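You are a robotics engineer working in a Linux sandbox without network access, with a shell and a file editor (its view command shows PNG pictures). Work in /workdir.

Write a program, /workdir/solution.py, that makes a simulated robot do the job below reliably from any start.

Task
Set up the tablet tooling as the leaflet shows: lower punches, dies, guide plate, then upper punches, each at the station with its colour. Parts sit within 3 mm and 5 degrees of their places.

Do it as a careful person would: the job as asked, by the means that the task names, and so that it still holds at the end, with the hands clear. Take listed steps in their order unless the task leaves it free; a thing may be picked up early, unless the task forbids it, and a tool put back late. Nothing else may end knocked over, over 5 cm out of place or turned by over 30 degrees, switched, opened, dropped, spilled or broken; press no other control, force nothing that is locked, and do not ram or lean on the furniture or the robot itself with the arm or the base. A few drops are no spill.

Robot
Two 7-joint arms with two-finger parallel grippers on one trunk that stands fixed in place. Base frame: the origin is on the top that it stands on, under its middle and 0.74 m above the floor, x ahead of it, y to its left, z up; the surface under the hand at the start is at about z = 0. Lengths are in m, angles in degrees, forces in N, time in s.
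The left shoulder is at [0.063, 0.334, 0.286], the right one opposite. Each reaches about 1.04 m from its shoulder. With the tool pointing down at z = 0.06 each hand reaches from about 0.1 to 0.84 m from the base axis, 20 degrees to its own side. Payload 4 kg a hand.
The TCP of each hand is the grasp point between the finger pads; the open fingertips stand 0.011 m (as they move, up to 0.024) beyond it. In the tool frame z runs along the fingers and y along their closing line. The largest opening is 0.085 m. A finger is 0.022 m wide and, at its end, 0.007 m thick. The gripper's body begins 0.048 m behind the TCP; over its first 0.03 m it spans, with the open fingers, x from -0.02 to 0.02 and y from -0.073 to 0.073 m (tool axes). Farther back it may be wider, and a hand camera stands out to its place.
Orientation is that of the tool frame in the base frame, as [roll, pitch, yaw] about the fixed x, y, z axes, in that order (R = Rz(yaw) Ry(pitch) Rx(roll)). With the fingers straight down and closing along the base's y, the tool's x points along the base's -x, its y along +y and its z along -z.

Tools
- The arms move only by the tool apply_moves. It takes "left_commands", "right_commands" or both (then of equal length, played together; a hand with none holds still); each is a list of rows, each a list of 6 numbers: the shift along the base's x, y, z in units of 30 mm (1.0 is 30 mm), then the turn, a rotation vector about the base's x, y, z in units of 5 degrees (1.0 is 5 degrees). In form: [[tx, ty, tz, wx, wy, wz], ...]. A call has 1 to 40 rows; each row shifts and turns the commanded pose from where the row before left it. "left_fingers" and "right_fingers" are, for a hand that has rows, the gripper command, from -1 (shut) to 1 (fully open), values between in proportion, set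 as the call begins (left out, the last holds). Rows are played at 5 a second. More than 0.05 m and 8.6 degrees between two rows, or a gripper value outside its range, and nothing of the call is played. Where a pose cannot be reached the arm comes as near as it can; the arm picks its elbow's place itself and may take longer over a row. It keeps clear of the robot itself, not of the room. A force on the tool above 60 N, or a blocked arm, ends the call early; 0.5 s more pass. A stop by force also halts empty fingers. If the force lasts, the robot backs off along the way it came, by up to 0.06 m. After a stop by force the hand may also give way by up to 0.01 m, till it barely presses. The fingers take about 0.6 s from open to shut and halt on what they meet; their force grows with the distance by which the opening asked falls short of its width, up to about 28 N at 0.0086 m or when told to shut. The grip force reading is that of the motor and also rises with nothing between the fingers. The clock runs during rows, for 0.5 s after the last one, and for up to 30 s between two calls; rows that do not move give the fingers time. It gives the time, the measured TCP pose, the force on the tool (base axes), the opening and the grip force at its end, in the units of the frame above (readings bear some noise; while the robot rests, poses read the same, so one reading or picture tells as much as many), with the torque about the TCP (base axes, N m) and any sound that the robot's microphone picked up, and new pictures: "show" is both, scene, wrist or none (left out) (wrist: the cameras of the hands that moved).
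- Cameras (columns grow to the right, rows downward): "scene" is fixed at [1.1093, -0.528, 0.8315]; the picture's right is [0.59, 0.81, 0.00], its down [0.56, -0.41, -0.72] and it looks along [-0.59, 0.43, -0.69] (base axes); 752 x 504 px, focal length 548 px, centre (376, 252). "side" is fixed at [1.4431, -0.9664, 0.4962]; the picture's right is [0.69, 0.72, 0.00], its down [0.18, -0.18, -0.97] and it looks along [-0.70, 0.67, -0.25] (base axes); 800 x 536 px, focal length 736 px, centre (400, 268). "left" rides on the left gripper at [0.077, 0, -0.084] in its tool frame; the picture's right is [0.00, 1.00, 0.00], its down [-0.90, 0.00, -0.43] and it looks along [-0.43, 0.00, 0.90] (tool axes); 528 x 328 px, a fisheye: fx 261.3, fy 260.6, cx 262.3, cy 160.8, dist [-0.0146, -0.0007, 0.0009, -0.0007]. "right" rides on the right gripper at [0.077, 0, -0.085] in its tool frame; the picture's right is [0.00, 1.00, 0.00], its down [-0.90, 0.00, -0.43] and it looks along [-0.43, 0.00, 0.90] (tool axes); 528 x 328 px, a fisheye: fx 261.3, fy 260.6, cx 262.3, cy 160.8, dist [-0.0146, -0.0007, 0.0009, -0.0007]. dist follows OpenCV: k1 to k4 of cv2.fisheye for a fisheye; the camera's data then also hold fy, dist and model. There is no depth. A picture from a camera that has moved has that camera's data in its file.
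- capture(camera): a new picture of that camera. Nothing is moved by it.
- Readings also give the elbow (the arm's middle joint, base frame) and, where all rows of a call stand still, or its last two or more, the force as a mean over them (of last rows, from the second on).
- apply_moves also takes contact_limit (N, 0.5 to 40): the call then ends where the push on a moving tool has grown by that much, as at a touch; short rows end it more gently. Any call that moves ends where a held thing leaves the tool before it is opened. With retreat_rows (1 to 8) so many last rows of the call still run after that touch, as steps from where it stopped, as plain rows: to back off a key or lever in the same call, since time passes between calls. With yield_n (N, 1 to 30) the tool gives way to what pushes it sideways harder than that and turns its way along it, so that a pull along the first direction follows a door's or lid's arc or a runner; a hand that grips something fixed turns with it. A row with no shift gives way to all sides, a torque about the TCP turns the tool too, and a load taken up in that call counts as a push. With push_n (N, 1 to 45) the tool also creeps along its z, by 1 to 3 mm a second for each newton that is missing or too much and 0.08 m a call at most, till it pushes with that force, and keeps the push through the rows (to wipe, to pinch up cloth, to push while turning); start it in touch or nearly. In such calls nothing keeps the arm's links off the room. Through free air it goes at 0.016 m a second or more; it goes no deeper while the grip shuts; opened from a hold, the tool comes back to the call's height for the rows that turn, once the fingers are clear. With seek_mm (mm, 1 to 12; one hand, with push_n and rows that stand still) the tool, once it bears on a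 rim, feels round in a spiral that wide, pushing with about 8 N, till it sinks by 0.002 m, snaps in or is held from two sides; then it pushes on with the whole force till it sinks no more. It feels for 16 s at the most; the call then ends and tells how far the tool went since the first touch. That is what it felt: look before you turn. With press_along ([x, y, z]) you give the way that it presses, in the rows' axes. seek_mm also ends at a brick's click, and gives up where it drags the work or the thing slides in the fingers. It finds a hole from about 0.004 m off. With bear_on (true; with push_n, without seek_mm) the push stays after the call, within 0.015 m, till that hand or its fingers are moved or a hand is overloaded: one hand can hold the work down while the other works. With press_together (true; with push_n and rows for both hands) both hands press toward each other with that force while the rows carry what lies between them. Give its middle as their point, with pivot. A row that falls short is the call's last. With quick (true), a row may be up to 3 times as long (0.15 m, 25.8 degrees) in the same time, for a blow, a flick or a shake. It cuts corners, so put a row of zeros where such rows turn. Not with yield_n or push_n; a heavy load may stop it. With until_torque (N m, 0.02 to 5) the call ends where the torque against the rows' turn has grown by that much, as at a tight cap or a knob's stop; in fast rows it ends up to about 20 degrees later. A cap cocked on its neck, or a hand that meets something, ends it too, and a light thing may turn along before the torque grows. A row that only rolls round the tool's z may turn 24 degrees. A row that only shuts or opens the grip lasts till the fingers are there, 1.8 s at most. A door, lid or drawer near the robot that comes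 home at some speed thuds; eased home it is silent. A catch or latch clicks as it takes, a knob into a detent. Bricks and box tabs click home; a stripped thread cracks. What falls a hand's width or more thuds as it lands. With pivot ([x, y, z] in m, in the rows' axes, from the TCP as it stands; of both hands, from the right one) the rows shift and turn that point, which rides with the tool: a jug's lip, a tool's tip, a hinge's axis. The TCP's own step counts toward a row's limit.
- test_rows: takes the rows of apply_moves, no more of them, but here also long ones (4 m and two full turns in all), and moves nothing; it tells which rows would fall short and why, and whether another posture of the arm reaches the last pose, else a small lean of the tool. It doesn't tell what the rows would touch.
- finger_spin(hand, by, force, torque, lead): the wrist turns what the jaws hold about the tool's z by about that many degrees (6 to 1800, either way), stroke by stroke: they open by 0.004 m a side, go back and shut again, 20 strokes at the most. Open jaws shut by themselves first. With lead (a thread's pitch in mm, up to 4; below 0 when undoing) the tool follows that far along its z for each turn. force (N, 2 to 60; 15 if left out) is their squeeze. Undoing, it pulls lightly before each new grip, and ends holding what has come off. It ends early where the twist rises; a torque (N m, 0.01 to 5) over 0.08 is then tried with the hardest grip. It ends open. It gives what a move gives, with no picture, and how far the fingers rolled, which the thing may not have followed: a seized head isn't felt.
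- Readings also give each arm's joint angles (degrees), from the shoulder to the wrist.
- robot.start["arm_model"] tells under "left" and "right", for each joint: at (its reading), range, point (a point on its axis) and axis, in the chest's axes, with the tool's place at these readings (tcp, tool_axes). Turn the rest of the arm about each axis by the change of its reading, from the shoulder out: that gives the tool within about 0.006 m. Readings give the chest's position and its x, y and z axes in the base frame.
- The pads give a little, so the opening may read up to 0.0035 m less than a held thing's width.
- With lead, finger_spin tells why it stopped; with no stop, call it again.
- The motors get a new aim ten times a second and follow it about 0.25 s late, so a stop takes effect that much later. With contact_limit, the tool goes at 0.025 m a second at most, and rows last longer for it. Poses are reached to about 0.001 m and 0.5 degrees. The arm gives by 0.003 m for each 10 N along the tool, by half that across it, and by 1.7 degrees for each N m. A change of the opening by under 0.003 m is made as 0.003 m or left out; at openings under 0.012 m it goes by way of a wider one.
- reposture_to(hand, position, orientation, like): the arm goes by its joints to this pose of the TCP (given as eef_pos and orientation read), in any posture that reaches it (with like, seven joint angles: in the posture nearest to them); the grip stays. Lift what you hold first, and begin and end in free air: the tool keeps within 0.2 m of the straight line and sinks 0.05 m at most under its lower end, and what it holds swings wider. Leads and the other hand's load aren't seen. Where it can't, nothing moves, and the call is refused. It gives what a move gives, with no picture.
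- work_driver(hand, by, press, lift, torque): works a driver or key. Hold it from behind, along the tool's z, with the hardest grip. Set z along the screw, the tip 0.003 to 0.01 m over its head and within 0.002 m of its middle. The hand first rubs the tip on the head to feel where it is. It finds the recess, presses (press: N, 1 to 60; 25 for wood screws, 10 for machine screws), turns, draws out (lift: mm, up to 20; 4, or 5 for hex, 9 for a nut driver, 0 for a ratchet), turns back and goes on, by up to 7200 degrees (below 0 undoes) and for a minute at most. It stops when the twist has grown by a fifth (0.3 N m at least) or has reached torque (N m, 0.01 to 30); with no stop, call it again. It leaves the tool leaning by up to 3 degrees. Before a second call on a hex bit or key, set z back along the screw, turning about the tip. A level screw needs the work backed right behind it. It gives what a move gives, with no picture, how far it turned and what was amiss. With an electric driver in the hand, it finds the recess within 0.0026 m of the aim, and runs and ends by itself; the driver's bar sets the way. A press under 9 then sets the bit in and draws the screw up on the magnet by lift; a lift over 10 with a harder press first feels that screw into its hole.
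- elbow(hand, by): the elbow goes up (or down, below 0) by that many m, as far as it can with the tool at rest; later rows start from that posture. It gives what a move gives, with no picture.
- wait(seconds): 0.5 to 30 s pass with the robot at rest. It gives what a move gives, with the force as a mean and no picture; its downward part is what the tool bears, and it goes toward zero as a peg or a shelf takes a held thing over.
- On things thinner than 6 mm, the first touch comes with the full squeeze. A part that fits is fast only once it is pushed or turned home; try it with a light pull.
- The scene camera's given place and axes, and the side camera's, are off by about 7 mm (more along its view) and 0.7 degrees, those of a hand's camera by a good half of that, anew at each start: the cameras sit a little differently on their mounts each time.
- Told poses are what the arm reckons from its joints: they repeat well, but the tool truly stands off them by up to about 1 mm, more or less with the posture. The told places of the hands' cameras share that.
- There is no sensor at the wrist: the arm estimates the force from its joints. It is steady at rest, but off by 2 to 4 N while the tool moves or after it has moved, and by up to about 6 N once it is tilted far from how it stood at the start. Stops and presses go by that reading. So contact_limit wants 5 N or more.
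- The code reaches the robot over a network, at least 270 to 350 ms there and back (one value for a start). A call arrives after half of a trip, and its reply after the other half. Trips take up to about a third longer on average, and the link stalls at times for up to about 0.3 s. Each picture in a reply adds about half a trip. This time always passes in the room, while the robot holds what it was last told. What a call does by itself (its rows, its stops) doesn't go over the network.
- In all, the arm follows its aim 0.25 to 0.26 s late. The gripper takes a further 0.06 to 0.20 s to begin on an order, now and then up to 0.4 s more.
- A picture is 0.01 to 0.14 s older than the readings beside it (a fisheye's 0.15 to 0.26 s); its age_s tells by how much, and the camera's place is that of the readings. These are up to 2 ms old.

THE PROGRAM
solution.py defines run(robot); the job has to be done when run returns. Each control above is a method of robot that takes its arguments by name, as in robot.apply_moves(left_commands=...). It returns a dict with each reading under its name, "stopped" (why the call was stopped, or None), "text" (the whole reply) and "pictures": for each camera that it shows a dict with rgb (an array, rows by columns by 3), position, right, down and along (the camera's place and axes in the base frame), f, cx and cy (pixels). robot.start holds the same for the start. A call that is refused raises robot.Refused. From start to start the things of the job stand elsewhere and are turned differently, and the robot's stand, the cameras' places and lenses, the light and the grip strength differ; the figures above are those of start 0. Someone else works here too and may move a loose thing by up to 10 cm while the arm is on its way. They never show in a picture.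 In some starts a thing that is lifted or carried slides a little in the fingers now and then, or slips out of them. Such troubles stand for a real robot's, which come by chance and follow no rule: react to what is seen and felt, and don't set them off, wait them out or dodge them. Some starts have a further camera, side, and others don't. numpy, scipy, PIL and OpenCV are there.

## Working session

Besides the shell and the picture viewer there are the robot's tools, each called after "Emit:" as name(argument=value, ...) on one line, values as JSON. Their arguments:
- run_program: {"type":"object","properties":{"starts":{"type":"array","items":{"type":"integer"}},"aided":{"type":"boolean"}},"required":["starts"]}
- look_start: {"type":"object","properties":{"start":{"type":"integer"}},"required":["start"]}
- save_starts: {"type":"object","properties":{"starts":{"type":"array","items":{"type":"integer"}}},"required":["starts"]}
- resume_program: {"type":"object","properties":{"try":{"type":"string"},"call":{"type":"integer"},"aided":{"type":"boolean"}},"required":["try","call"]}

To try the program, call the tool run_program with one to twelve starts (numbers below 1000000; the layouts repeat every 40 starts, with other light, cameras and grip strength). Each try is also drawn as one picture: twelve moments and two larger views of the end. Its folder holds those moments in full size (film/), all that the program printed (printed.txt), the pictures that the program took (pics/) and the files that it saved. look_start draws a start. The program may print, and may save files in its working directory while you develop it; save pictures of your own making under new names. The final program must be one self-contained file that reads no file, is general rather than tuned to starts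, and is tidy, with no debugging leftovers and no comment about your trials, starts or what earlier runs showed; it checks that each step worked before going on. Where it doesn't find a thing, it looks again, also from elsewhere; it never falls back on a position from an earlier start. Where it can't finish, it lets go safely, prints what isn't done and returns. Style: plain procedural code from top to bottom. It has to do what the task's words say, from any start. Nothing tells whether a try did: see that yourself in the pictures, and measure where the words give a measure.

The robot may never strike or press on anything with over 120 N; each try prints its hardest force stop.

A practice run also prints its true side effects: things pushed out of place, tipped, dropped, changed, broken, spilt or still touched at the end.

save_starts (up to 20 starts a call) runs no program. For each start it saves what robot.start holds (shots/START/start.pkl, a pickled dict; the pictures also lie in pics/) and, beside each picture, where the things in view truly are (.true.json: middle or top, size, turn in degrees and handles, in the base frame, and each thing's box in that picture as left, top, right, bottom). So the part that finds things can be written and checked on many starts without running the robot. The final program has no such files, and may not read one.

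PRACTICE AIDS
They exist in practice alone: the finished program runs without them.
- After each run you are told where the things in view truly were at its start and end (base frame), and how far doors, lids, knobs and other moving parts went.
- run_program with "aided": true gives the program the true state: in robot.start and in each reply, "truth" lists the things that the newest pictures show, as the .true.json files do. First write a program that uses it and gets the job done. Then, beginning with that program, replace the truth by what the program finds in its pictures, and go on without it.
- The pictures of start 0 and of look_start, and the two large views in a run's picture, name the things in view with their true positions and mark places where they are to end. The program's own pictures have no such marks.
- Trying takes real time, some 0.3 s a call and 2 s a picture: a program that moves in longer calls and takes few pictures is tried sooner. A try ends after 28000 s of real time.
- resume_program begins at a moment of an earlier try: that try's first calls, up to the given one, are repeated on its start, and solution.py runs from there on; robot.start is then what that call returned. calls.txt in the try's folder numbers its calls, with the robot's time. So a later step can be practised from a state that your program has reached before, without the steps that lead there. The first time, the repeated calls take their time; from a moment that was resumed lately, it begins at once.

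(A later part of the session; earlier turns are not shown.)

```bash
cd /workdir && cat src/a_base.py src/b_see.py
```

```text
"""Sets up the tablet tooling: lower punches, dies, guide plate, then upper punches.

The hand cameras are calibrated on the coloured rings of the tooling head. Each part is
found by fitting its outline, taken with a grasp that is checked for reach and clearance,
measured again in the fingers, lowered to its seat and checked there. A part that lies on
its side is turned upright in the air and passed to the other hand.

Lengths are in metres and angles in degrees. A pose is a pair (position, rotation matrix).
A part's own frame has its origin in the middle of its foot and z along its axis.
"""
import contextlib
import functools
import itertools
from types import SimpleNamespace

import cv2
import numpy as np
from scipy.optimize import least_squares, linear_sum_assignment
from scipy.spatial.transform import Rotation

# ------------------------------------------------------------------------------ the kit

HANDS = ("left", "right")
HUES = {"red": 1.5, "yellow": 45.0, "green": 132.0, "blue": 224.0}
VIVIDNESS = {"red": 1.0, "yellow": 1.0, "green": 0.62, "blue": 0.85}
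TIP_RADIUS = {"red": 0.004, "yellow": 0.005, "green": 0.006, "blue": 0.008}

BOARD_TOP = 0.009
HEAD_TOP = 0.089
POST_TOP = 0.139
STATION_RADIUS = 0.038
RING_RADIUS = 0.0215
LOOSE_TOP = 0.104
SEAT_HEIGHT = {"lower punch": 0.021, "die": 0.075, "guide plate": 0.127, "upper punch": 0.091}

# Boxes in the kit's frame (origin under the head, x toward the board's front): low and high corner.
BOARD = ((-0.12, -0.38, -0.01), (0.16, 0.38, BOARD_TOP))
RACKS = (((0.058, -0.372, 0.0), (0.102, -0.178, 0.025)),
         ((-0.062, 0.146, 0.0), (-0.018, 0.359, 0.055)))

UP = np.array([0.0, 0.0, 1.0])
TOOL_DOWN = np.diag([-1.0, 1.0, -1.0])
FULL_OPENING = 0.085
LINK_RADIUS = 0.05


class Unfinished(Exception):
    """The job cannot be carried on."""


class Mishap(Exception):
    """An attempt went wrong, and another may be made."""


class Slip(Mishap):
    """A part has left this hand's fingers."""

    def __init__(self, hand):
        super().__init__("it slipped out of the fingers")
        self.hand = hand


# ----------------------------------------------------------------------------- geometry

def turn(axis, degrees):
    """Rotation matrices about 'x', 'y' or 'z', one for each angle."""
    angle = np.radians(np.asarray(degrees, float))
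    i, j, k = {"x": (1, 2, 0), "y": (2, 0, 1), "z": (0, 1, 2)}[axis]
    matrix = np.zeros(angle.shape + (3, 3))
    matrix[..., i, i] = matrix[..., j, j] = np.cos(angle)
    matrix[..., j, i] = np.sin(angle)
    matrix[..., i, j] = -np.sin(angle)
    matrix[..., k, k] = 1.0
    return matrix


def spin(vector):
    """Rotation matrix of a rotation vector in radians."""
    return cv2.Rodrigues(np.asarray(vector, float))[0]


def unit(vectors):
    return vectors / (np.linalg.norm(vectors, axis=-1, keepdims=True) + 1e-12)


def around(degrees):
    """Level unit vectors at these bearings."""
    return turn("z", degrees)[..., 0]


def bearing_of(vector):
    return np.degrees(np.arctan2(vector[..., 1], vector[..., 0]))


def compose(outer, inner):
    return outer[0] + outer[1] @ inner[0], outer[1] @ inner[1]


def invert(pose):
    return -pose[1].T @ pose[0], pose[1].T


def place(pose, points):
    return pose[0] + np.asarray(points) @ pose[1].T


def raised(pose, height):
    return pose[0] + height * UP, pose[1]


def tilt_of(pose):
    return np.degrees(np.arccos(np.clip(pose[1][2, 2], -1.0, 1.0)))


def frame_along(axis):
    """The least rotation that takes z to this axis."""
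    return Rotation.align_vectors([axis], [UP])[0].as_matrix()


# ------------------------------------------------------------------------------- solids

def box(pose, low, high):
    """A solid is its centre, its axes, its half sizes and whether it is round about its z."""
    low, high = np.array(low, float), np.array(high, float)
    return place(pose, (low + high) / 2), pose[1], abs(high - low) / 2, False


def cylinder(pose, radius, foot, top):
    return place(pose, (foot + top) / 2 * UP), pose[1], np.array([radius, radius, (top - foot) / 2]), True


def distance_to(solids, points):
    """Signed distance from each point to the nearest of these solids."""
    nearest = np.ones(points.shape[:-1])
    flat = points.reshape(-1, 3)
    if not len(flat):
        return nearest
    low, high = flat.min(0) - 0.08, flat.max(0) + 0.08
    for centre, axes, half, is_round in solids:
        extent = abs(axes) @ half
        if np.any(centre + extent < low) or np.any(centre - extent > high):
            continue
        x, y, z = abs(axes.T @ (flat - centre).T)
        if is_round:
            x = np.hypot(x, y) - half[0]
            y = np.minimum(x, 0.0)
        else:
            x, y = x - half[0], y - half[1]
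        z = z - half[2]
        outside = np.sqrt(np.maximum(x, 0) ** 2 + np.maximum(y, 0) ** 2 + np.maximum(z, 0) ** 2)
        inside = np.minimum(np.maximum(x if is_round else np.maximum(x, y), z), 0.0)
        nearest = np.minimum(nearest, (outside + inside).reshape(nearest.shape))
    return nearest


def fingertip(opening):
    """How far the fingertips stand beyond the TCP at this opening."""
    return np.sqrt(0.0575 ** 2 - (opening / 2 - 0.0055) ** 2) - 0.033


def finger_boxes(opening):
    """The fingers in the tool frame, as opposite corners of boxes."""
    tip, inner = fingertip(opening), opening / 2
    return [((-0.011, side * inner, tip - back), (0.011, side * (inner + thick), tip - front))
            for side in (-1, 1) for thick, front, back in ((0.007, 0.0, 0.006), (0.0145, 0.006, 0.04))]


def body_boxes(opening):
    """The knuckles, the gripper's body, the camera and the wrist, likewise."""
    tip, inner = fingertip(opening), opening / 2
    widest = 0.062 + 0.16 * opening
    knuckles = [((-0.018, side * (inner - 0.002), tip - 0.06), (0.018, side * (inner + 0.035), tip - 0.042))
                for side in (-1, 1)]
    return knuckles + [((-0.02, -widest, -0.095), (0.02, widest, -0.046)),
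                       ((-0.056, -0.04, -0.125), (0.04, 0.04, -0.08)),
                       ((0.04, -0.015, -0.125), (0.099, 0.015, -0.079)),
                       ((-0.047, -0.047, -0.36), (0.047, 0.047, -0.125)),
                       ((0.047, -0.047, -0.2), (0.082, 0.047, -0.145))]


def hand_solids(pose, opening):
    return [box(pose, *corners) for corners in finger_boxes(opening) + body_boxes(opening)]


def skin(boxes, spacing):
    """Points on the faces of these boxes."""
    points = []
    for low, high in boxes:
        lines = [np.linspace(a, b, int(np.ceil(abs(b - a) / spacing)) + 1) for a, b in zip(low, high)]
        grid = np.stack(np.meshgrid(*lines, indexing="ij"), -1)
        on_face = np.ones(grid.shape[:3], bool)
        on_face[1:-1, 1:-1, 1:-1] = False
        points.append(grid[on_face])
    return np.vstack(points)


@functools.cache
def hand_points(opening):
    """Points on the hand in the tool frame, and the extra room that each of them needs."""
    fingers = skin(finger_boxes(opening), 0.006)
    knuckles = skin(body_boxes(opening)[:3], 0.013)
    body = skin(body_boxes(opening)[3:], 0.025)
    room = np.repeat([0.0, 0.003, 0.008], [len(fingers), len(knuckles), len(body)])
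    return np.vstack([fingers, knuckles, body]), room


def clearance(solids, positions, rotations, points, room=0.0):
    """For each tool pose, the least gap between these tool-frame points and the solids."""
    cloud = positions[:, None] + points @ np.swapaxes(rotations, 1, 2)
    return (distance_to(solids, cloud) - room).min(1)


def ground_solids(job):
    table = box((np.zeros(3), np.eye(3)), (-2, -2, -1), (2, 2, 0))
    return [table] + ([box(job.kit, *BOARD)] if job.kit else [])


def kit_solids(job):
    head = [cylinder(job.kit, 0.072, 0.0, 0.03), cylinder(job.kit, 0.064, 0.0, HEAD_TOP),
            cylinder(job.kit, 0.014, HEAD_TOP, POST_TOP)]
    return head + [box(job.kit, *rack) for rack in RACKS]


def leaflet_room(job):
    """The wedge behind the board in which the leaflet's stand may be. It ends behind any part that is seen there."""
    if not job.kit:
        return [box((np.zeros(3), np.eye(3)), (-1, -1, 0), (1.5, 1, 0.265))]
    middles = [place(invert(job.kit), middle_of(part)) for part in job.parts if part.pose]
    solids = [box(job.kit, (-0.45, -0.35, 0.0), (-0.3, 0.35, 0.27))]
    for y in np.arange(-0.3, 0.31, 0.1):
        foot = min([-0.135] + [at[0] - 0.035 for at in middles if abs(at[1] - y) < 0.14 and at[2] < 0.06])
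        slope = compose(job.kit, (np.array([foot, y, 0.0]), turn("y", -32)))
        solids.append(box(slope, (-0.02, -0.05, 0.0), (0.0, 0.05, 0.315)))
    return solids


def middle_of(part):
    return place(part.pose, part.length / 2 * UP)


def is_on_head(job, part):
    return np.linalg.norm((middle_of(part) - job.kit[0])[:2]) < 0.075


def part_solids(part, pose):
    return [cylinder(pose, *piece) for piece in part.bulk]


def part_points(part):
    """Points on a part's surface in its own frame."""
    return np.vstack([radius * around(np.arange(0, 360, 20)) + height * UP for radius, foot, top in part.bulk
                      for height in np.linspace(foot, top, 2 + int((top - foot) / 0.012))])


def other_arm_solids(job, hand):
    other = other_hand(hand)
    corners = skeleton(job.arms[other], joints_of(job, other))[0]
    links = [cylinder((a, frame_along(b - a)), LINK_RADIUS, 0.0, np.linalg.norm(b - a) + 0.03)
             for a, b in itertools.pairwise(corners[:3])]
    return links + hand_solids(tool_pose(job, other), job.reading[other + "_width"])


def standing_solids(job, skip=None):
    """Everything but the hands that stands above the table and the board."""
    solids = leaflet_room(job) + (kit_solids(job) if job.kit else [])
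    for part in job.parts:
        if part is not skip and part.pose:
            solids += part_solids(part, part.pose)
    for arm in job.arms.values():
        solids.append(cylinder((arm.shoulder * [1, 1, 0], np.eye(3)), 0.065, 0.0, arm.shoulder[2] + 0.07))
    return solids


def obstacles(job, hand):
    """Everything that this hand and its load have to keep clear of as things stand."""
    return standing_solids(job, job.held[hand]) + other_arm_solids(job, hand) + ground_solids(job)


# --------------------------------------------------------------------------------- arms

def other_hand(hand):
    return HANDS[1 - HANDS.index(hand)]


def nearer_hand(job, point):
    return min(HANDS, key=lambda hand: np.linalg.norm(job.arms[hand].shoulder - point))


def read_arm(start, hand):
    """An arm's shoulder, the lengths of its upper arm, forearm and hand, and the sense of its roll joints."""
    model = start["arm_model"][hand]
    points = np.array(model["point"] + [model["tcp"]])
    lengths = np.linalg.norm(points[[3, 5, 7]] - points[[1, 3, 5]], axis=1)
    shoulder = np.array([points[0, 0], points[0, 1], points[1, 2]]) + start["chest position"]
    return SimpleNamespace(shoulder=shoulder, lengths=lengths, mirror=-np.sign(model["axis"][0][2]))


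def skeleton(arm, joints):
    """The places of shoulder, elbow, wrist and TCP, and the tool's rotation, for rows of joint angles."""
    q = np.moveaxis(np.asarray(joints, float), -1, 0)
    upper = turn("z", -arm.mirror * q[0]) @ turn("y", q[1])
    fore = upper @ turn("z", arm.mirror * q[2]) @ turn("y", q[3])
    tool = fore @ turn("z", arm.mirror * q[4]) @ turn("y", q[5]) @ turn("z", arm.mirror * q[6] + 180)
    links = [length * link[..., 2] for length, link in zip(arm.lengths, (upper, fore, tool))]
    return arm.shoulder + np.cumsum([0 * links[0]] + links, axis=0), tool


def forward(arm, joints):
    corners, rotation = skeleton(arm, joints)
    return corners[3], rotation


def link_gap(arm, joints, solids):
    """The least gap between the arm's long links and these solids, for rows of joint angles."""
    shoulder, elbow, wrist, _ = skeleton(arm, joints)[0]
    points = np.concatenate([np.linspace(shoulder, elbow, 12)[3:], np.linspace(elbow, wrist, 7)])
    return distance_to(solids, points).min(0) - LINK_RADIUS


def inverse(arm, positions, rotations):
    """Elbow-up joint angles for these tool poses, and their margin to the limits (below 0: out of reach)."""
    upper, fore, tool = arm.lengths
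    wrist = positions - tool * rotations[..., 2] - arm.shoulder
    bearing = bearing_of(wrist)
    bend = np.arccos(np.clip(((wrist ** 2).sum(-1) - upper ** 2 - fore ** 2) / (2 * upper * fore), -1, 1))
    pitch = np.degrees(np.arctan2(np.hypot(wrist[..., 0], wrist[..., 1]), wrist[..., 2])
                       - np.arctan2(fore * np.sin(bend), upper + fore * np.cos(bend)))
    bend = np.degrees(bend)
    rest = np.swapaxes(turn("z", bearing) @ turn("y", pitch + bend), -1, -2) @ rotations @ turn("z", 180)
    roll = np.degrees(np.arctan2(rest[..., 1, 2], rest[..., 0, 2]))
    flex = np.degrees(np.arccos(np.clip(rest[..., 2, 2], -1, 1)))
    twist = np.degrees(np.arctan2(rest[..., 2, 1], -rest[..., 2, 0]))
    joints = np.stack([-arm.mirror * bearing, pitch, 0 * pitch, bend, arm.mirror * roll, flex, arm.mirror * twist], -1)
    margin = np.min([130 - abs(bearing), bend - 16, 141 - bend, 150 - abs(roll), flex - 18, 113 - flex,
                     168 - abs(twist)], axis=0)
    return joints, margin


def joints_of(job, hand):
    return np.array(job.reading[hand + "_joint angles"])


def tool_pose(job, hand):
    rotation = Rotation.from_euler("xyz", job.reading[hand + "_orientation"], degrees=True).as_matrix()
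    return np.array(job.reading[hand + "_eef_pos"]), rotation


# ------------------------------------------------------------------------------- motion

def take_reading(job, reading):
    """Notes the robot's reply to a move, and checks that the hands still hold what they held."""
    job.reading = reading
    for hand, part in job.held.items():
        if part:
            part.pose = compose(tool_pose(job, hand), job.in_hand[hand])
            shut = reading[hand + "_width"] < job.grip_width[hand] - 0.004
            if shut or "held thing left" in (reading["stopped"] or ""):
                job.held[hand], job.commanded[hand] = None, tool_pose(job, hand)
                raise Slip(hand)


def roll_pitch_yaw(rotation):
    yaw = bearing_of(rotation[:, 0])
    rest = turn("z", -yaw) @ rotation
    return [float(np.degrees(np.arctan2(-rest[1, 2], rest[1, 1]))),
            float(np.degrees(np.arctan2(-rest[2, 0], rest[0, 0]))), float(yaw)]


def reposture(job, hand, joints, pose=None, splits=2):
    """Goes by the joints to this posture, in halves if the whole way is refused."""
    pose = pose or forward(job.arms[hand], joints)
    try:
        take_reading(job, job.robot.reposture_to(hand=hand, position=pose[0].tolist(),
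                                                 orientation=roll_pitch_yaw(pose[1]), like=joints.tolist()))
    except job.robot.Refused:
        return (splits > 0 and reposture(job, hand, (joints_of(job, hand) + joints) / 2, None, splits - 1)
                and reposture(job, hand, joints, pose, splits - 1))
< truncated lines 378-447 >
...---------- pictures

CAMERA_IN_TOOL = np.array([0.077, 0.0, -0.0845])
CAMERA_SLANT = 25.5


def make_view(picture, hand=None):
    """A picture with its camera, its brightness and the strength of each of the four colours."""
    rgb = picture["rgb"].astype(np.float32)
    red, green, blue = np.moveaxis(rgb, 2, 0)
    warm, limy = red - (green + blue) / 2, (green - blue) * np.sqrt(0.75)
    maps = {"grey": rgb.mean(2) / 255, "black": 0.4 * np.log(275 / (rgb.max(2) + 20))}
    for colour, hue in HUES.items():
        cos, sin, _ = around(hue)
        maps[colour] = ((warm * cos + limy * sin - 1.2 * abs(limy * cos - warm * sin))
                        / (rgb.max(2) + 25) / VIVIDNESS[colour]).astype(np.float32)
    left, _, right = np.linalg.svd(np.column_stack([picture["right"], picture["down"], picture["along"]]))
    told = np.array(picture["position"], float), left @ right
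    return SimpleNamespace(hand=hand, maps=maps, told=told, camera=told, near=[], lens=picture.get("dist"),
                           focal=np.array([picture["f"], picture.get("fy", picture["f"])]),
                           centre=np.array([picture["cx"], picture["cy"]]))


def photograph(job, hand):
    """A view from this hand's camera, with the parts of both hands that may hide things in it."""
    view = make_view(job.robot.capture(camera=hand)["pictures"][hand], hand)
    view.camera = compose(view.told, job.mount[hand])
    view.near = [solid for side in HANDS for solid in hand_solids(tool_pose(job, side), job.reading[side + "_width"])
                 if distance_to([solid], view.camera[0][None])[0] > 0.02]
    return view


def project(view, points):
    """The pixels at which these points appear."""
    x, y, z = np.moveaxis((points - view.camera[0]) @ view.camera[1], -1, 0)
    if view.lens is None:
        scale = 1 / np.maximum(z, 1e-3)
    else:
        off_axis = np.hypot(x, y) + 1e-12
        angle = np.arctan2(off_axis, z)
        scale = angle * np.polyval(np.r_[view.lens[::-1], 1.0], angle ** 2) / off_axis
    return np.stack([x * scale, y * scale], -1) * view.focal + view.centre


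def rays(view, pixels):
    """Directions in the base frame that a hand camera sees at these pixels."""
    flat = (pixels - view.centre) / view.focal
    bent = angle = np.linalg.norm(flat, axis=-1, keepdims=True)
    for _ in range(4):
        angle = bent / np.polyval(np.r_[view.lens[::-1], 1.0], angle ** 2)
    return np.concatenate([unit(flat) * np.sin(angle), np.cos(angle)], -1) @ view.camera[1].T


def in_frame(view, pixels, border=5):
    height, width = view.maps["grey"].shape
    inside = np.all((pixels > border) & (pixels < [width - border, height - border]), axis=-1)
    return inside & (np.linalg.norm(pixels - view.centre, axis=-1) < 0.53 * width - border)


def sample(image, pixels, smooth=cv2.INTER_CUBIC):
    return cv2.remap(image, pixels.astype(np.float32), None, smooth) if pixels.size else pixels[..., 0]


def hidden(eye, points, solids):
    """Which of these points the solids hide from the eye."""
    if not solids:
        return np.zeros(len(points), bool)
    centres, axes, halves, is_round = (np.array(column) for column in zip(*solids))
    halves = halves[:, None] - 0.0005
    origins, ways = (eye - centres)[:, None] @ axes, (points - eye) @ axes + 1e-12
    enter = ((-np.sign(ways) * halves - origins) / ways).max(2)
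    leave = ((np.sign(ways) * halves - origins) / ways).min(2)
    squared = (ways[..., :2] ** 2).sum(2)
    closest = -(origins * ways)[..., :2].sum(2) / squared
    chord = np.sqrt((closest ** 2 - ((origins[..., :2] ** 2).sum(2) - halves[..., 0] ** 2) / squared).clip(0))
    enter[is_round] = np.maximum(enter, closest - chord)[is_round]
    leave[is_round] = np.minimum(leave, closest + chord)[is_round]
    return np.any(np.maximum(enter, 0) < np.minimum(leave, 1), axis=0)


def circle(centre, radius, count):
    """Points of a level circle, with their tangents and outward directions."""
    outward = around(np.arange(count) * 360 / count)
    return centre + radius * outward, np.cross(UP, outward), outward


def edge_normals(view, points, tangents, outwards):
    """Pixels of these outline points, the outward normals there and how squarely each edge is seen."""
    pixels, along, out = project(view, np.stack([points, points + 1e-4 * tangents, points + 1e-4 * outwards]))
    normals = unit((along - pixels)[:, ::-1] * [1, -1])
    ranges = np.linalg.norm(points - view.camera[0], axis=1)
    facing = ((out - pixels) * normals).sum(1) * ranges / (1e-4 * view.focal[0])
    return pixels, normals * np.where(facing < 0, -1, 1)[:, None], abs(facing)


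def find_edges(image, pixels, normals, reach, signed=True):
    """Looks along each normal for the place where the image falls off. Gives offsets and strengths."""
    steps = np.arange(-reach - 1.5, reach + 1.6, 0.5)
    profile = sample(image, pixels[:, None] + steps[:, None] * normals[:, None])
    fall = profile[:, :-4] - profile[:, 4:]
    fall = fall if signed else abs(fall)
    steps = steps[2:-2]
    peak = np.zeros(fall.shape, bool)
    peak[:, 1:-1] = (fall[:, 1:-1] >= fall[:, :-2]) & (fall[:, 1:-1] > fall[:, 2:])
    best = np.argmax(np.where(peak, fall * (1 - 0.4 * (steps / (reach + 0.5)) ** 2), -1), axis=1)
    rows, middle = np.arange(len(best)), np.clip(best, 1, len(steps) - 2)
    before, at, after = fall[rows, middle - 1], fall[rows, middle], fall[rows, middle + 1]
    offsets = steps[middle] + 0.25 * (before - after) / np.minimum(before - 2 * at + after, -1e-6)
    return offsets, np.where(peak[rows, best], at, 0.0)


def look(job, hand, target, distance=0.22, bearing=None, slant=28.0, unlike=()):
    """Takes a picture of the target from about this bearing and slant, or from another side than the given views."""
    options = np.array(list(itertools.product(np.arange(0, 360, 20), (-35, -18, 0, 15, 30), (-22, -11, 0, 11),
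                                              (distance, distance + 0.04, distance + 0.09))))
    yaw, lean, off_axis, reach = options.T
    rotations = turn("z", yaw) @ turn("y", lean) @ TOOL_DOWN
    sight = (rotations @ turn("y", -CAMERA_SLANT - off_axis))[..., 2]
    eyes = target - reach[:, None] * sight
    positions = eyes - rotations @ CAMERA_IN_TOOL
    joints, margin = inverse(job.arms[hand], positions, rotations)
    cost = (abs(np.degrees(np.arccos(-sight[:, 2])) - slant) / 10 + abs(off_axis) / 30 + (reach - distance) * 25
            + abs(joints - joints_of(job, hand)).max(1) / 70 + 100 * (margin < 0))
    cost += 100 * (link_gap(job.arms[hand], joints, leaflet_room(job) + other_arm_solids(job, hand)) < 0.02)
    if bearing is not None:
        cost += np.linalg.norm(unit(-sight * [1, 1, 0]) - around(bearing), axis=1) * 3
    for view in unlike:
        cost += 12 * np.maximum(0, 0.55 - np.linalg.norm(sight - unit(target - view.camera[0]), axis=1))
    solids = obstacles(job, hand)
    cover = (kit_solids(job) if job.kit else []) + other_arm_solids(job, hand)
    cover = [solid for solid in cover if distance_to([solid], target[None])[0] > 0.002]
    patch = target + 0.01 * around(np.arange(0, 360, 60))
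    best = np.argsort(cost)[:160]
    cost[best] += 100 * (clearance(solids, positions[best], rotations[best], *hand_points(FULL_OPENING)) < 0.02)
    cost[best] += [4 * hidden(eye, patch, cover).mean() for eye in eyes[best]]
    for index in best[np.argsort(cost[best])][:4]:
        if cost[index] < 100 and travel(job, hand, (positions[index], rotations[index])):
            return [photograph(job, hand)]
    return []


# ----------------------------------------------------------------------------- the head

def spot_square(views, height, colours, ring, beside, without=()):
    """Finds four marks that stand like the stations at this height. Each has the colour at the radii of
    ring and lacks it at those of beside. Gives the match, their middle, the first one's bearing and their colours."""
    step = 0.003
    grid = np.stack(np.meshgrid(np.arange(0.05, 0.95, step), np.arange(-0.7, 0.75, step), [height],
                                indexing="ij"), -1)[:, :, 0]
    radius = np.hypot(*np.mgrid[-10:11, -10:11]) * step
    ring, beside = (sum((low <= radius) & (radius < high) for low, high in radii) for radii in (ring, beside))
    kernel = (ring / ring.sum() - beside / beside.sum()).astype(np.float32)
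    allowed = distance_to(without, grid) > 0.03
    best = 0.0, None, None, None
    for view in views:
        pixels = project(view, grid)
        marks = np.stack([cv2.filter2D(sample(view.maps[colour].clip(0), pixels, cv2.INTER_LINEAR), -1, kernel)
                          for colour in colours])
        marks = np.sqrt(marks.clip(0, 0.4)) * in_frame(view, pixels, 14)
        for bearing in range(0, 90, 5):
            shifts = np.round(around(bearing + np.arange(4) * 90)[:, :2] * STATION_RADIUS / step).astype(int)
            corners = np.stack([np.roll(marks, -shift, (1, 2)) for shift in shifts])
            match = np.minimum(corners.max(0).mean(0), corners.max(1).mean(0)) ** 2 * allowed
            cell = np.unravel_index(np.argmax(match), match.shape)
            if match[cell] > best[0]:
                order = linear_sum_assignment(-corners[:, :, cell[0], cell[1]])[1]
                best = match[cell], grid[cell], bearing, [colours[k] for k in order]
    return best


def spot_head(views):
    """The head's middle, the bearing of its first station and the colours in turn, roughly; or None."""
    match, *found = spot_square(views, HEAD_TOP, list(HUES), [(0.016, 0.022)], [(0, 0.011), (0.026, 0.03)])
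    return found if match > 0.07 else None


def station_centres(middle, bearing):
    return middle + STATION_RADIUS * around(bearing + np.arange(4) * 90)


def calibrate(views, middle, bearing, colours):
    """Fits the head's rings in one hand's views, together with that camera's seat on its mount.

    Gives the mount's correction, the head's middle and bearing, and the share of the rings that matched.
    """
    def unpack(values):
        mount = values[:3] * [0.003, 0.003, 0.007], spin(values[3:6] * 0.006)
        return mount, middle + values[6:9] * [0.03, 0.03, 0.0003], bearing + values[9] * 15

    def ring_points(values):
        mount, centre, angle = unpack(values)
        for view in views:
            view.camera = compose(view.told, mount)
        return [circle(station, RING_RADIUS, 36) for station in station_centres(centre, angle)], centre

    def misfit(values, edges, scale):
        rings = ring_points(values)[0]
        misses = np.concatenate([((project(view, rings[k][0][seen]) - pixels) * normals).sum(1)
                                 for view, k, seen, pixels, normals in edges])
        return np.r_[misses / (1 + (misses / scale) ** 2) ** 0.25, 3 * values]

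    values, matched = np.zeros(10), 0.0
    for reach in (12, 8, 5, 3, 2):
        rings, centre = ring_points(values)
        post = [cylinder((centre, np.eye(3)), 0.016, 0.0, POST_TOP - HEAD_TOP)]
        edges, expected = [], 0
        for view, k in itertools.product(views, range(4)):
            pixels, normals, _ = edge_normals(view, *rings[k])
            offsets, strength = find_edges(view.maps[colours[k]], pixels, normals, reach)
            visible = in_frame(view, pixels) & ~hidden(view.camera[0], rings[k][0], post + view.near)
            seen = visible & (strength > 0.12)
            expected += visible.sum()
            edges.append((view, k, seen, (pixels + offsets[:, None] * normals)[seen], normals[seen]))
        fit = least_squares(misfit, values, args=(edges, reach / 4), max_nfev=15)
        values, matched = fit.x, (abs(fit.fun[:-10]) < 0.6).sum() / max(expected, 1)
    ring_points(values)
    return *unpack(values), matched


def orient_kit(views, middle, bearing):
    """The kit's frame: of the four ways round, the one with white racks where they belong."""
    def whiteness(kit):
        tops = [place(kit, np.linspace((x, low[1], high[2]), (x, high[1], high[2]), 12)[1:-1])
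                for low, high in RACKS for x in (low[0] + 0.006, high[0] - 0.006)]
        bare = place(kit, [(x, y, BOARD_TOP) for x in (-0.1, 0.14) for y in np.linspace(-0.35, 0.35, 15)])
        contrast = 0.0
        for points, sign in [(top, 0.25) for top in tops] + [(bare, -1)]:
            pixels = [(view, project(view, points)) for view in views]
            shades = np.concatenate([sample(view.maps["grey"], at[None])[0][in_frame(view, at)] for view, at in pixels])
            contrast += sign * (shades.mean() if len(shades) else 0.4)
        return contrast

    frames = [(middle * [1, 1, 0], turn("z", bearing + 45 + quarter)) for quarter in range(0, 360, 90)]
    return max(frames, key=whiteness)


def find_head(job):
    """Finds the head, calibrates both cameras on it and notes where each arm reckons its stations to be."""
    views = [make_view(picture) for name, picture in job.robot.start["pictures"].items() if name != "side"]
    found = spot_head(views)
    for hand, x in itertools.product(HANDS, (0.5, 0.65, 0.35)):
        if found:
            break
        park(job, other_hand(hand))
        views += look(job, hand, np.array([x, job.arms[hand].mirror * 0.15, 0.0]), 0.45, slant=10)
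        found = spot_head(views)
    if not found:
        raise Unfinished("the tooling head was not found")
    job.kit = orient_kit(views, *found[:2])
    for hand in HANDS:
        park(job, hand)
    survey = []
    for hand in HANDS:
        outward = bearing_of(found[0] - job.arms[hand].shoulder)
        shots, beside = [], []
        for sides in (((-120, 0.22, 25), (-45, 0.3, 5), (10, 0.21, 25), (70, 0.28, 20), (130, 0.22, 30)),
                      ((90, 0.26, 25), (-20, 0.24, 10), (-90, 0.3, 25))):
            for side, distance, slant in sides:
                shots += look(job, hand, found[0], distance, outward + side, slant)
            found = spot_head(shots) or found
            job.kit = orient_kit(shots + survey, *found[:2])
            beside = beside or survey_side(job, hand)
            job.mount[hand], middle, bearing, matched = calibrate(shots + beside, *found)
            if matched > 0.65 and len(shots) > 3:
                break
        else:
            raise Unfinished("the head's rings could not be measured")
        found = middle, bearing, found[2]
        survey += shots + beside
        job.kit = orient_kit(survey, middle, bearing)
        job.stations[hand] = dict(zip(found[2], station_centres(middle, bearing)), middle=middle)
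        park(job, hand)
    return survey


def survey_side(job, hand):
    """Pictures of this hand's half of the board and the table round it."""
    side = np.sign(job.kit[1][1, 1]) * job.arms[hand].mirror
    views = []
    for x, y in ((-0.03, 0.2), (0.12, 0.2), (0.12, 0.37), (-0.04, 0.37), (0.04, 0.29)):
        views += look(job, hand, place(job.kit, (x, side * y, 0.0)), 0.3, slant=22, unlike=views[-1:])
    return views
```

```bash
cd /workdir && sed -n 370,450p src/a_base.py; cat src/c_parts.py
```

```text
    """Goes by the joints to this posture, in halves if the whole way is refused."""
    pose = pose or forward(job.arms[hand], joints)
    try:
        take_reading(job, job.robot.reposture_to(hand=hand, position=pose[0].tolist(),
                                                 orientation=roll_pitch_yaw(pose[1]), like=joints.tolist()))
    except job.robot.Refused:
        return (splits > 0 and reposture(job, hand, (joints_of(job, hand) + joints) / 2, None, splits - 1)
                and reposture(job, hand, joints, pose, splits - 1))
    arrived = not job.reading["stopped"] and np.linalg.norm(tool_pose(job, hand)[0] - pose[0]) < 0.004
    job.commanded[hand] = pose if arrived else tool_pose(job, hand)
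    return arrived


def travel(job, hand, pose):
    """Takes the tool through free air to this pose, arching over whatever is in the way."""
    arm = job.arms[hand]
    start, (goal, margin) = joints_of(job, hand), inverse(arm, *pose)
    if margin < -6:
        return False
    points, room = hand_points(job.reading[hand + "_width"])
    if job.held[hand]:
        load = place(job.in_hand[hand], part_points(job.held[hand]))
        points, room = np.vstack([points, load]), np.r_[room, np.zeros(len(load))]
    solids, tall = obstacles(job, hand), leaflet_room(job) + other_arm_solids(job, hand)

    def least_gap(joints):
        return min(clearance(solids, *forward(arm, joints), points, room).min(), link_gap(arm, joints, tall).min())

    wanted = min(0.025, 0.85 * least_gap([start, goal]))
    lift = np.array([0, -1.0, 0, 0, 0, 0, 0])
    routes = [[goal]] + [[(start + goal) / 2 + by * lift, goal] for by in (5, 10, 16)]
    routes += [[start + by * lift, goal + by * lift, goal] for by in (8, 16, 26)]
    gaps = []
    for route in routes:
        legs = [np.linspace(a, b, 3 + int(abs(b - a)[:4].max() / 1.5 + abs(b - a)[4:].max() / 8))[1:]
                for a, b in itertools.pairwise([start] + route)]
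        gaps.append(least_gap(np.vstack(legs)))
        if gaps[-1] >= wanted:
            break
    if max(gaps) < min(wanted, 0.004):
        return False
    *stops, goal = routes[int(np.argmax(gaps))]
    return all(reposture(job, hand, stop) for stop in stops) and reposture(job, hand, goal, pose)


def slide(job, hand, pose, speed=0.1, **options):
    """Moves the tool straight to this pose. Tells whether it got there unstopped."""
    start = job.commanded[hand]
    shift = pose[0] - start[0]
    twist = Rotation.from_matrix(pose[1] @ start[1].T).as_rotvec(degrees=True)
    count = int(np.clip(np.ceil(max(np.linalg.norm(shift) * 5 / speed, np.linalg.norm(twist) / 4)), 1, 39))
    rows = [(np.r_[shift / 0.03, twist / 5] / count).tolist()] * count + [[0.0] * 6]
    take_reading(job, job.robot.apply_moves(**{hand + "_commands": rows}, **options))
    reached = tool_pose(job, hand)[0]
    if not job.reading["stopped"] and np.linalg.norm(reached - pose[0]) < 0.004:
        job.commanded[hand] = pose
        return True
    share = (reached - start[0]) @ shift / (shift @ shift + 1e-12)
    job.commanded[hand] = start[0] + share * shift, spin(np.radians(twist) * np.clip(share, 0, 1)) @ start[1]
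    return False


def set_fingers(job, hand, opening):
    """Drives the fingers to this opening and gives the opening that they came to."""
    order = float(np.clip(2 * opening / FULL_OPENING - 1, -1, 1))
    take_reading(job, job.robot.apply_moves(**{hand + "_commands": [[0.0] * 6] * 4, hand + "_fingers": order}))
    return job.reading[hand + "_width"]


def park(job, hand):
    """Puts the hand high on its own side, out of the other's way."""
    arm = job.arms[hand]
    bearing = arm.mirror * 28
    pose = arm.shoulder * [1, 1, 0] + 0.36 * around(bearing) + 0.4 * UP, turn("z", bearing + 180) @ TOOL_DOWN
    return np.linalg.norm(tool_pose(job, hand)[0] - pose[0]) < 0.01 or travel(job, hand, pose)


# ---------------------------------------------------------------------------- the parts

FAIR_MATCH, GOOD_MATCH = 0.42, 0.62


def make_part(kind, colour):
    """A part's shape. The section runs round it from the middle of its foot to the middle of its top, in rows of
    height, radius (mm) and whether the stretch that follows is coloured; bulk is the same as a few cylinders
    (radius, foot, top), and band is the middle of its colour."""
    tip = TIP_RADIUS.get(colour, 0) * 1000
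    section, bulk, band = {
        "lower punch": ([(0, 0, 0), (0, 9.2, 0), (21.8, 9.9, 1), (40.2, 9.9, 0), (45.5, 9.3, 0), (52, tip, 0),
                         (70, tip - 0.6, 0), (70, 0, 0)], [(9.8, 0, 49), (tip, 49, 70)], 31),
        "die": ([(0, 0, 0), (0, 10.5, 1), (0, 13.4, 0), (0, 14.6, 0), (5.7, 15, 1), (16.6, 15, 0), (22, 14.4, 0),
                 (22, 13.4, 1), (22, 10.5, 0), (22, 0, 0)], [(15, 0, 22)], 13),
        "guide plate": ([(0, 0, 0), (0, 56, 0), (16, 55.7, 0), (16, 16, 1), (38, 15, 1), (38, 0, 0)],
                        [(56, 0, 16), (16, 16, 38)], 16),
        "upper punch": ([(0, 0, 0), (0, tip - 0.4, 0), (17, tip, 0), (24, 9.2, 0), (58.4, 9.7, 1), (74.6, 9.7, 0),
                         (78, 9.4, 0), (83, 8, 0), (88, 8, 0), (88, 12.5, 0), (95, 11.7, 0), (95, 7, 1), (95, 0, 0)],
                        [(tip, 0, 20), (9.8, 20, 87), (12.5, 87, 95)], 66.5)}[kind]
    section = np.array(section, float)
    return SimpleNamespace(kind=kind, colour=colour, name=kind if colour == "black" else f"{colour} {kind}",
                           section=section[:, :2] / 1000, painted=section[:-1, 2] > 0, bulk=np.array(bulk) / 1000,
                           length=section[-1, 0] / 1000, band=band / 1000 * UP,
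                           pose=None, seated=False, attempts=0, failures=[])


def outline(part, eye):
    """The edges that a part shows to this eye, in its own frame. Gives their points, their tangents (as long as
    the piece of edge), their outward directions, and the width of the colour that ends there (0 at bare metal)."""
    stretch = np.diff(part.section, axis=0)
    lengths, (rise, spread) = np.linalg.norm(stretch, axis=1), unit(stretch).T
    widths = lengths * part.painted
    pieces = []
    for k, (height, radius) in enumerate(part.section[1:-1]):
        rim, tangents, radial = circle(height * UP, radius, 12 + int(radius * 1200))
        below, above = (((rise[j] * radial - spread[j] * UP) * (eye - rim)).sum(1) > 0 for j in (k, k + 1))
        convex = spread[k] * rise[k + 1] - rise[k] * spread[k + 1] > 0.01
        for j, i, front, beyond in ((k, k + 1, below, above), (k + 1, k, above, below)):
            shown = front & np.where(beyond, widths[j] > 0 and not widths[i], convex)
            outward = (i - j) * (spread[j] * radial + rise[j] * UP)
            pieces.append((rim[shown], tangents[shown] * 2 * np.pi * radius / len(rim), outward[shown], widths[j]))
    for j in np.flatnonzero(rise > 0.5):
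        count = int(lengths[j] / 0.003) + 1
        heights, radii = (part.section[j] + (np.arange(count)[:, None] + 0.5) / count * stretch[j]).T
        cosine = (radii[0] + spread[j] / rise[j] * (eye[2] - heights[0])) / (np.hypot(*eye[:2]) + 1e-9)
        for side in (-1, 1) if abs(cosine) < 0.95 else ():
            radial = around(bearing_of(eye) + side * np.degrees(np.arccos(cosine)))
            points = radii[:, None] * radial + heights[:, None] * UP
            pieces.append((points, 0 * points + (stretch[j, 1] * radial + stretch[j, 0] * UP) / count,
                           0 * points + rise[j] * radial - spread[j] * UP, radii[0] * part.painted[j]))
    if part.kind == "guide plate":
        for hole in station_centres(part.section[2, 0] * UP, 0):
            rim, tangents, radial = circle(hole, 0.01, 24)
            shown = radial @ unit(eye - hole) > -0.2
            pieces.append((rim[shown], tangents[shown] * 0.0027, radial[shown], 0.01))
    points, tangents, outwards = (np.vstack(column) for column in list(zip(*pieces))[:3])
    widths = np.concatenate([np.full(len(piece[0]), piece[3]) for piece in pieces])
    lines = points[:, None] + np.arange(0.002, 0.08, 0.003)[:, None] * unit(eye - points)[:, None]
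    body = np.interp(lines[..., 2], *part.section[1:-1].T, left=0, right=0)
    free = np.all(np.hypot(lines[..., 0], lines[..., 1]) > body - 0.0005, axis=1)
    return points[free], tangents[free], outwards[free], widths[free]


def trace(part, pose, view, solids, reach):
    """Looks in one view, within this reach in metres, for the edges of a part at this pose."""
    eye = view.camera[0]
    local, tangents, outwards, widths = outline(part, place(invert(pose), eye))
    points, tangents = place(pose, local), tangents @ pose[1].T
    pixels, normals, facing = edge_normals(view, points, unit(tangents), outwards @ pose[1].T)
    scale = view.focal[0] / np.linalg.norm(place(pose, part.band) - eye)
    shown = in_frame(view, pixels) & ((widths == 0) | (widths * facing * scale > 2.0))
    shown[shown] = ~hidden(eye, points[shown], solids + view.near)
    coloured = widths > 0
    offsets, found = np.zeros(len(local)), np.zeros(len(local), bool)
    for chosen, image, least, signed in ((coloured, part.colour, 0.08, True), (~coloured, "grey", 0.03, False)):
        offsets_here, strength = find_edges(view.maps[image], pixels, normals, np.clip(reach * scale, 1.5, 12), signed)
        offsets[chosen], found[chosen] = offsets_here[chosen], strength[chosen] > least
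    length = np.linalg.norm(project(view, points + tangents) - pixels, axis=1) * shown
    return SimpleNamespace(view=view, local=local, target=pixels + offsets[:, None] * normals, normals=normals,
                           coloured=coloured, length=length, found=found & shown, slack=0.5 + 0.0005 * scale,
                           offsets=offsets)


def merit_of(traces):
    """How much of a part's outline was met, from 0 to 1, and the most that these views allowed."""
    merit = utmost = 0.0
    for coloured, weight in ((True, 0.6), (False, 0.4)):
        length = sum(t.length[t.coloured == coloured].sum() for t in traces)
        met = sum((t.length * t.found * np.exp(-0.5 * (t.offsets / t.slack) ** 2))[t.coloured == coloured].sum()
                  for t in traces)
        merit += weight * met / (length + 10)
        utmost += weight * length / (length + 10)
    return merit, utmost


def is_there(part, pose, views, solids):
    """Whether what these views can show of a part agrees with this pose."""
    merit, utmost = merit_of([trace(part, pose, view, solids, 0.002) for view in views])
    return merit >= 0.35 * utmost


def fit_part(part, start, views, solids, doubt, reaches=(0.005, 0.003, 0.0015), frame=np.eye(3)):
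    """Moves a part from this pose to where its edges lie in the views. Doubt is how far it may shift along
    and turn about the frame's axes. Gives the fit's merit and the pose."""
    pivot = place(start, part.band)
    doubt = np.r_[doubt[:3], np.radians(doubt[3:])]

    def moved(change):
        rotation = spin(frame @ (change * doubt)[3:]) @ start[1]
        return pivot + frame @ (change * doubt)[:3] - rotation @ part.band, rotation

    change = np.zeros(6)
    for reach in reaches:
        traces = [trace(part, moved(change), view, solids, reach) for view in views]
        for _ in range(3):
            poses = [moved(change + step) for step in np.vstack([np.zeros(6), 0.01 * np.eye(6)])]
            normal, gradient = np.eye(6), change.copy()
            for t in traces:
                pixels = project(t.view, np.stack([place(pose, t.local[t.found]) for pose in poses]))
                misses = ((pixels - t.target[t.found]) * t.normals[t.found]).sum(2)
                slopes = (misses[1:] - misses[0]) / 0.01
                weights = (t.length * np.where(t.coloured, 0.5, 0.15))[t.found] / t.slack ** 2
                weights = weights / (1 + (misses[0] / (t.slack * reach / 0.002)) ** 2)
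                normal += slopes * weights @ slopes.T
                gradient += slopes * weights @ misses[0]
            change = change - np.linalg.solve(normal, gradient)
    return merit_of([trace(part, moved(change), view, solids, 0.002) for view in views])[0], moved(change)


def colour_spots(job, views, colour, on_head):
    """Places where patches of this colour from two or more views meet, the best supported first."""
    eyes, sights, owners = [], [], []
    for number, view in enumerate(views):
        mask = (view.maps[colour] > (0.55 if colour == "black" else 0.2)).astype(np.uint8)
        if colour == "black":
            mask = cv2.morphologyEx(mask, cv2.MORPH_OPEN, cv2.getStructuringElement(cv2.MORPH_ELLIPSE, (19, 19)))
        mask = cv2.morphologyEx(mask, cv2.MORPH_CLOSE, np.ones((5, 5)))
        _, _, stats, middles = cv2.connectedComponentsWithStats(mask)
        for sight in rays(view, middles[1:][(stats[1:, 4] > 8) & (stats[1:, 2:4].max(1) < 130)]):
            if sight[2] < -0.3:
                eyes.append(view.camera[0])
                sights.append(sight)
                owners.append(number)
    if not eyes:
        return []
    eyes, sights, owners = np.array(eyes), np.array(sights), np.array(owners)
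    heights = np.arange(-0.009, 0.2 if on_head else 0.11, 0.003)[:, None]
    points = (eyes + ((heights - eyes[:, 2]) / sights[:, 2])[..., None] * sights).reshape(-1, 3)
    local = place(invert(job.kit), points)
    off_head = np.hypot(local[:, 0], local[:, 1]) > 0.078
    points = points[np.where(off_head, local[:, 2] < 0.11, on_head & (local[:, 2] > HEAD_TOP + 0.006))
                    & (local[:, 0] > -0.3 + 1.3 * local[:, 2]) & (abs(local[:, :2]) < [0.45, 0.75]).all(1)]
    gaps = ((points ** 2).sum(1)[:, None] - 2 * points @ eyes.T + (eyes ** 2).sum(1)
            - (points @ sights.T - (eyes * sights).sum(1)) ** 2)
    votes = np.exp(-gaps / (2 * 0.006 ** 2)).astype(np.float32)
    spots = []
    while len(points) and len(spots) < 9:
        total = sum(votes[:, owners == number].max(1) for number in set(owners))
        best = np.argmax(total)
        if total[best] < 1.45:
            break
        spots.append(points[best])
        votes[:, votes[best] > 0.3] = 0
    return spots


def views_of(job, point, views):
    """The five nearest views that have this point in the open, by one hand if it has enough of them."""
    cover = [solid for solid in kit_solids(job) if distance_to([solid], point[None])[0] > 0.004]
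    views = [view for view in views if in_frame(view, project(view, point), 12)
             and not hidden(view.camera[0], point[None], view.near + cover)[0]]
    views.sort(key=lambda view: np.linalg.norm(view.camera[0] - point))
    own = [view for view in views if view.hand == views[0].hand]
    return (own if len(own) > 2 else views)[:5]


def surroundings(job, part):
    """What may hide a part."""
    others = [other for other in job.parts if other is not part and other.pose]
    return kit_solids(job) + [solid for other in others for solid in part_solids(other, other.pose)]


def floor_at(job, point):
    """The height of the board or the table under this point."""
    return BOARD_TOP * (distance_to([box(job.kit, *BOARD)], point[None] * [1, 1, 0])[0] < 0)


def refine(job, part, pose, views):
    """Fits a part from near this pose. One that stands upright is kept on its floor."""
    solids, floor = surroundings(job, part), floor_at(job, pose[0])
    fits = []
    if len(views) > 1 or tilt_of(pose) > 0.1 or abs(pose[0][2] - floor) > 0.001:
        merit, pose = fit_part(part, pose, views, solids, (0.006,) * 3 + (10,) * 3)
        if part.kind == "die" and tilt_of(pose) > 90:
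            pose = compose(pose, (part.length * UP, turn("x", 180)))
        floor = floor_at(job, pose[0])
        if tilt_of(pose) > {"die": 13, "guide plate": 2.5}.get(part.kind, 8) or abs(pose[0][2] - floor) > 0.0045:
            if merit > GOOD_MATCH or tilt_of(pose) > 25 or pose[0][2] > floor + 0.015:
                return merit, pose
            fits.append((merit, pose))
    upright = place(pose, part.band) * [1, 1, 0] + floor * UP, turn("z", bearing_of(pose[1][:, 0]))
    fits.append(fit_part(part, upright, views, solids, (0.003, 0.003, 0.0002, 0.01, 0.01, 2)))
    return max(fits, key=lambda fit: fit[0])


def gone_parts(job, views):
    """The loose parts that these views would show if they still were where they were last seen, and do not."""
    gone = []
    for part in job.parts:
        if part.pose and not part.seated and not any(part is held for held in job.held.values()):
            band = place(part.pose, part.band)
            near = [view for view in views_of(job, band, views) if np.linalg.norm(view.camera[0] - band) < 0.33]
            traces = [trace(part, part.pose, view, surroundings(job, part), 0.003) for view in near]
            if merit_of(traces)[1] > 0.88 and refine(job, part, part.pose, near)[0] < 0.3:
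                gone.append(part)
    return gone


def best_match(job, part, poses, views):
    """The best fit of a part from any of these rough poses, as its merit and its pose."""
    solids = kit_solids(job)
    rough = [fit_part(part, pose, views[:3], solids, (0.006,) * 3 + (8,) * 3, (0.006,)) for pose in poses]
    rough.sort(key=lambda fit: -fit[0])
    return max((refine(job, part, pose, views) for _, pose in rough[:3]), key=lambda fit: fit[0], default=(0.0, None))


def resting_poses(job, part, spot):
    """Rough poses of a punch or die that stands or lies on the board or table with its colour at this spot."""
    floor, poses = floor_at(job, spot), []
    if -0.03 < spot[2] - floor - part.band[2] < (0.04 if part.kind == "upper punch" else 0.02):
        poses.append((spot * [1, 1, 0] + floor * UP, np.eye(3)))
    if spot[2] < 0.045:
        spot = np.maximum(spot, [-9, -9, 0.015 if part.kind == "die" else floor + 0.008])
        for tilt, step in ((30, 60), (90, 30)) if part.kind == "die" else ((90, 18),):
            poses += [(spot - rotation @ part.band, rotation)
                      for rotation in turn("z", np.arange(0, 360, step)) @ turn("y", tilt)]
    return poses


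def tumbled_poses(part, spot):
    """Rough poses of a part that has come to rest anyhow, with its colour at this spot."""
    tilts = {"guide plate": (0, 16, 34, 54), "die": (0, 30, 60, 90)}.get(part.kind, (0, 22, 45, 68, 90, 112, 135, 180))
    rotations = [turn("z", bearing) @ turn("y", tilt) @ turn("z", roll - bearing) for tilt in tilts
                 for bearing in np.linspace(0, 360, 1 + int(14 * np.sin(np.radians(tilt))), endpoint=False)
                 for roll in ((0, 22, 45, 68) if part.kind == "guide plate" else (0,))]
    colour = 0.03 * UP if part.kind == "guide plate" else part.band
    return [(spot - 0.003 * UP - rotation @ colour, rotation) for rotation in rotations]


def search(job, views, parts, tumbled=False):
    """Looks for these parts anywhere in the views, and notes the poses of those that are found."""
    for part in parts:
        part.pose = None
    for colour in [*HUES, "black"]:
        wanted = [part for part in parts if part.colour == colour]
        known = [place(part.pose, part.band) for part in job.parts if part.colour == colour and part.pose]
        fits = [[(0.0, None)] for _ in wanted]
        chosen = []
        for number, spot, poses in leads(job, views, wanted, tumbled) if wanted else ():
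            near = views_of(job, spot, views)
            if len(near) < 2 or any(np.linalg.norm(spot - band) < 0.018 for band in known):
                continue
            merit, pose = best_match(job, wanted[number], poses, near)
            if merit > FAIR_MATCH and distance_to(kit_solids(job), place(pose, [wanted[number].band]))[0] > -0.004:
                fits[number].append((merit, pose))
            chosen = max((choice for choice in itertools.product(*fits) if apart(wanted, choice, known)),
                         key=lambda choice: sum(merit for merit, _ in choice))
            if number == len(wanted) - 1 and all(merit > GOOD_MATCH for merit, _ in chosen):
                break
        for part, (merit, pose) in zip(wanted, chosen):
            part.pose, part.merit = pose, merit


def leads(job, views, parts, tumbled):
    """Where these parts of one colour may be, the likely places first: a part's number, a spot and rough poses."""
    colour = parts[0].colour
    if parts[0].kind == "guide plate":
        match, middle, bearing, _ = spot_square(views, 0.024, [colour], [(0, 0.008)], [(0.012, 0.017)], kit_solids(job))
        if match > 0.15:
            yield 0, middle, [(middle - parts[0].band, turn("z", bearing))]
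    else:
        for spot, (number, part) in itertools.product(colour_spots(job, views, colour, False), enumerate(parts)):
            yield number, spot, resting_poses(job, part, spot)
    if tumbled:
        for station, (number, part) in itertools.product(HUES, enumerate(parts)):
            foot = job.stations["left"][station] * [1, 1, 0] + (SEAT_HEIGHT[part.kind] + 0.003) * UP
            yield number, foot + part.band, [(foot, np.eye(3))]
        for spot, (number, part) in itertools.product(colour_spots(job, views, colour, True)[:5], enumerate(parts)):
            yield number, spot, tumbled_poses(part, spot)


def apart(parts, fits, known):
    """Whether these fits claim different patches of colour."""
    bands = known + [place(pose, part.band) for part, (_, pose) in zip(parts, fits) if pose]
    return all(np.linalg.norm(a - b) > 0.015 for a, b in itertools.combinations(bands, 2))
```

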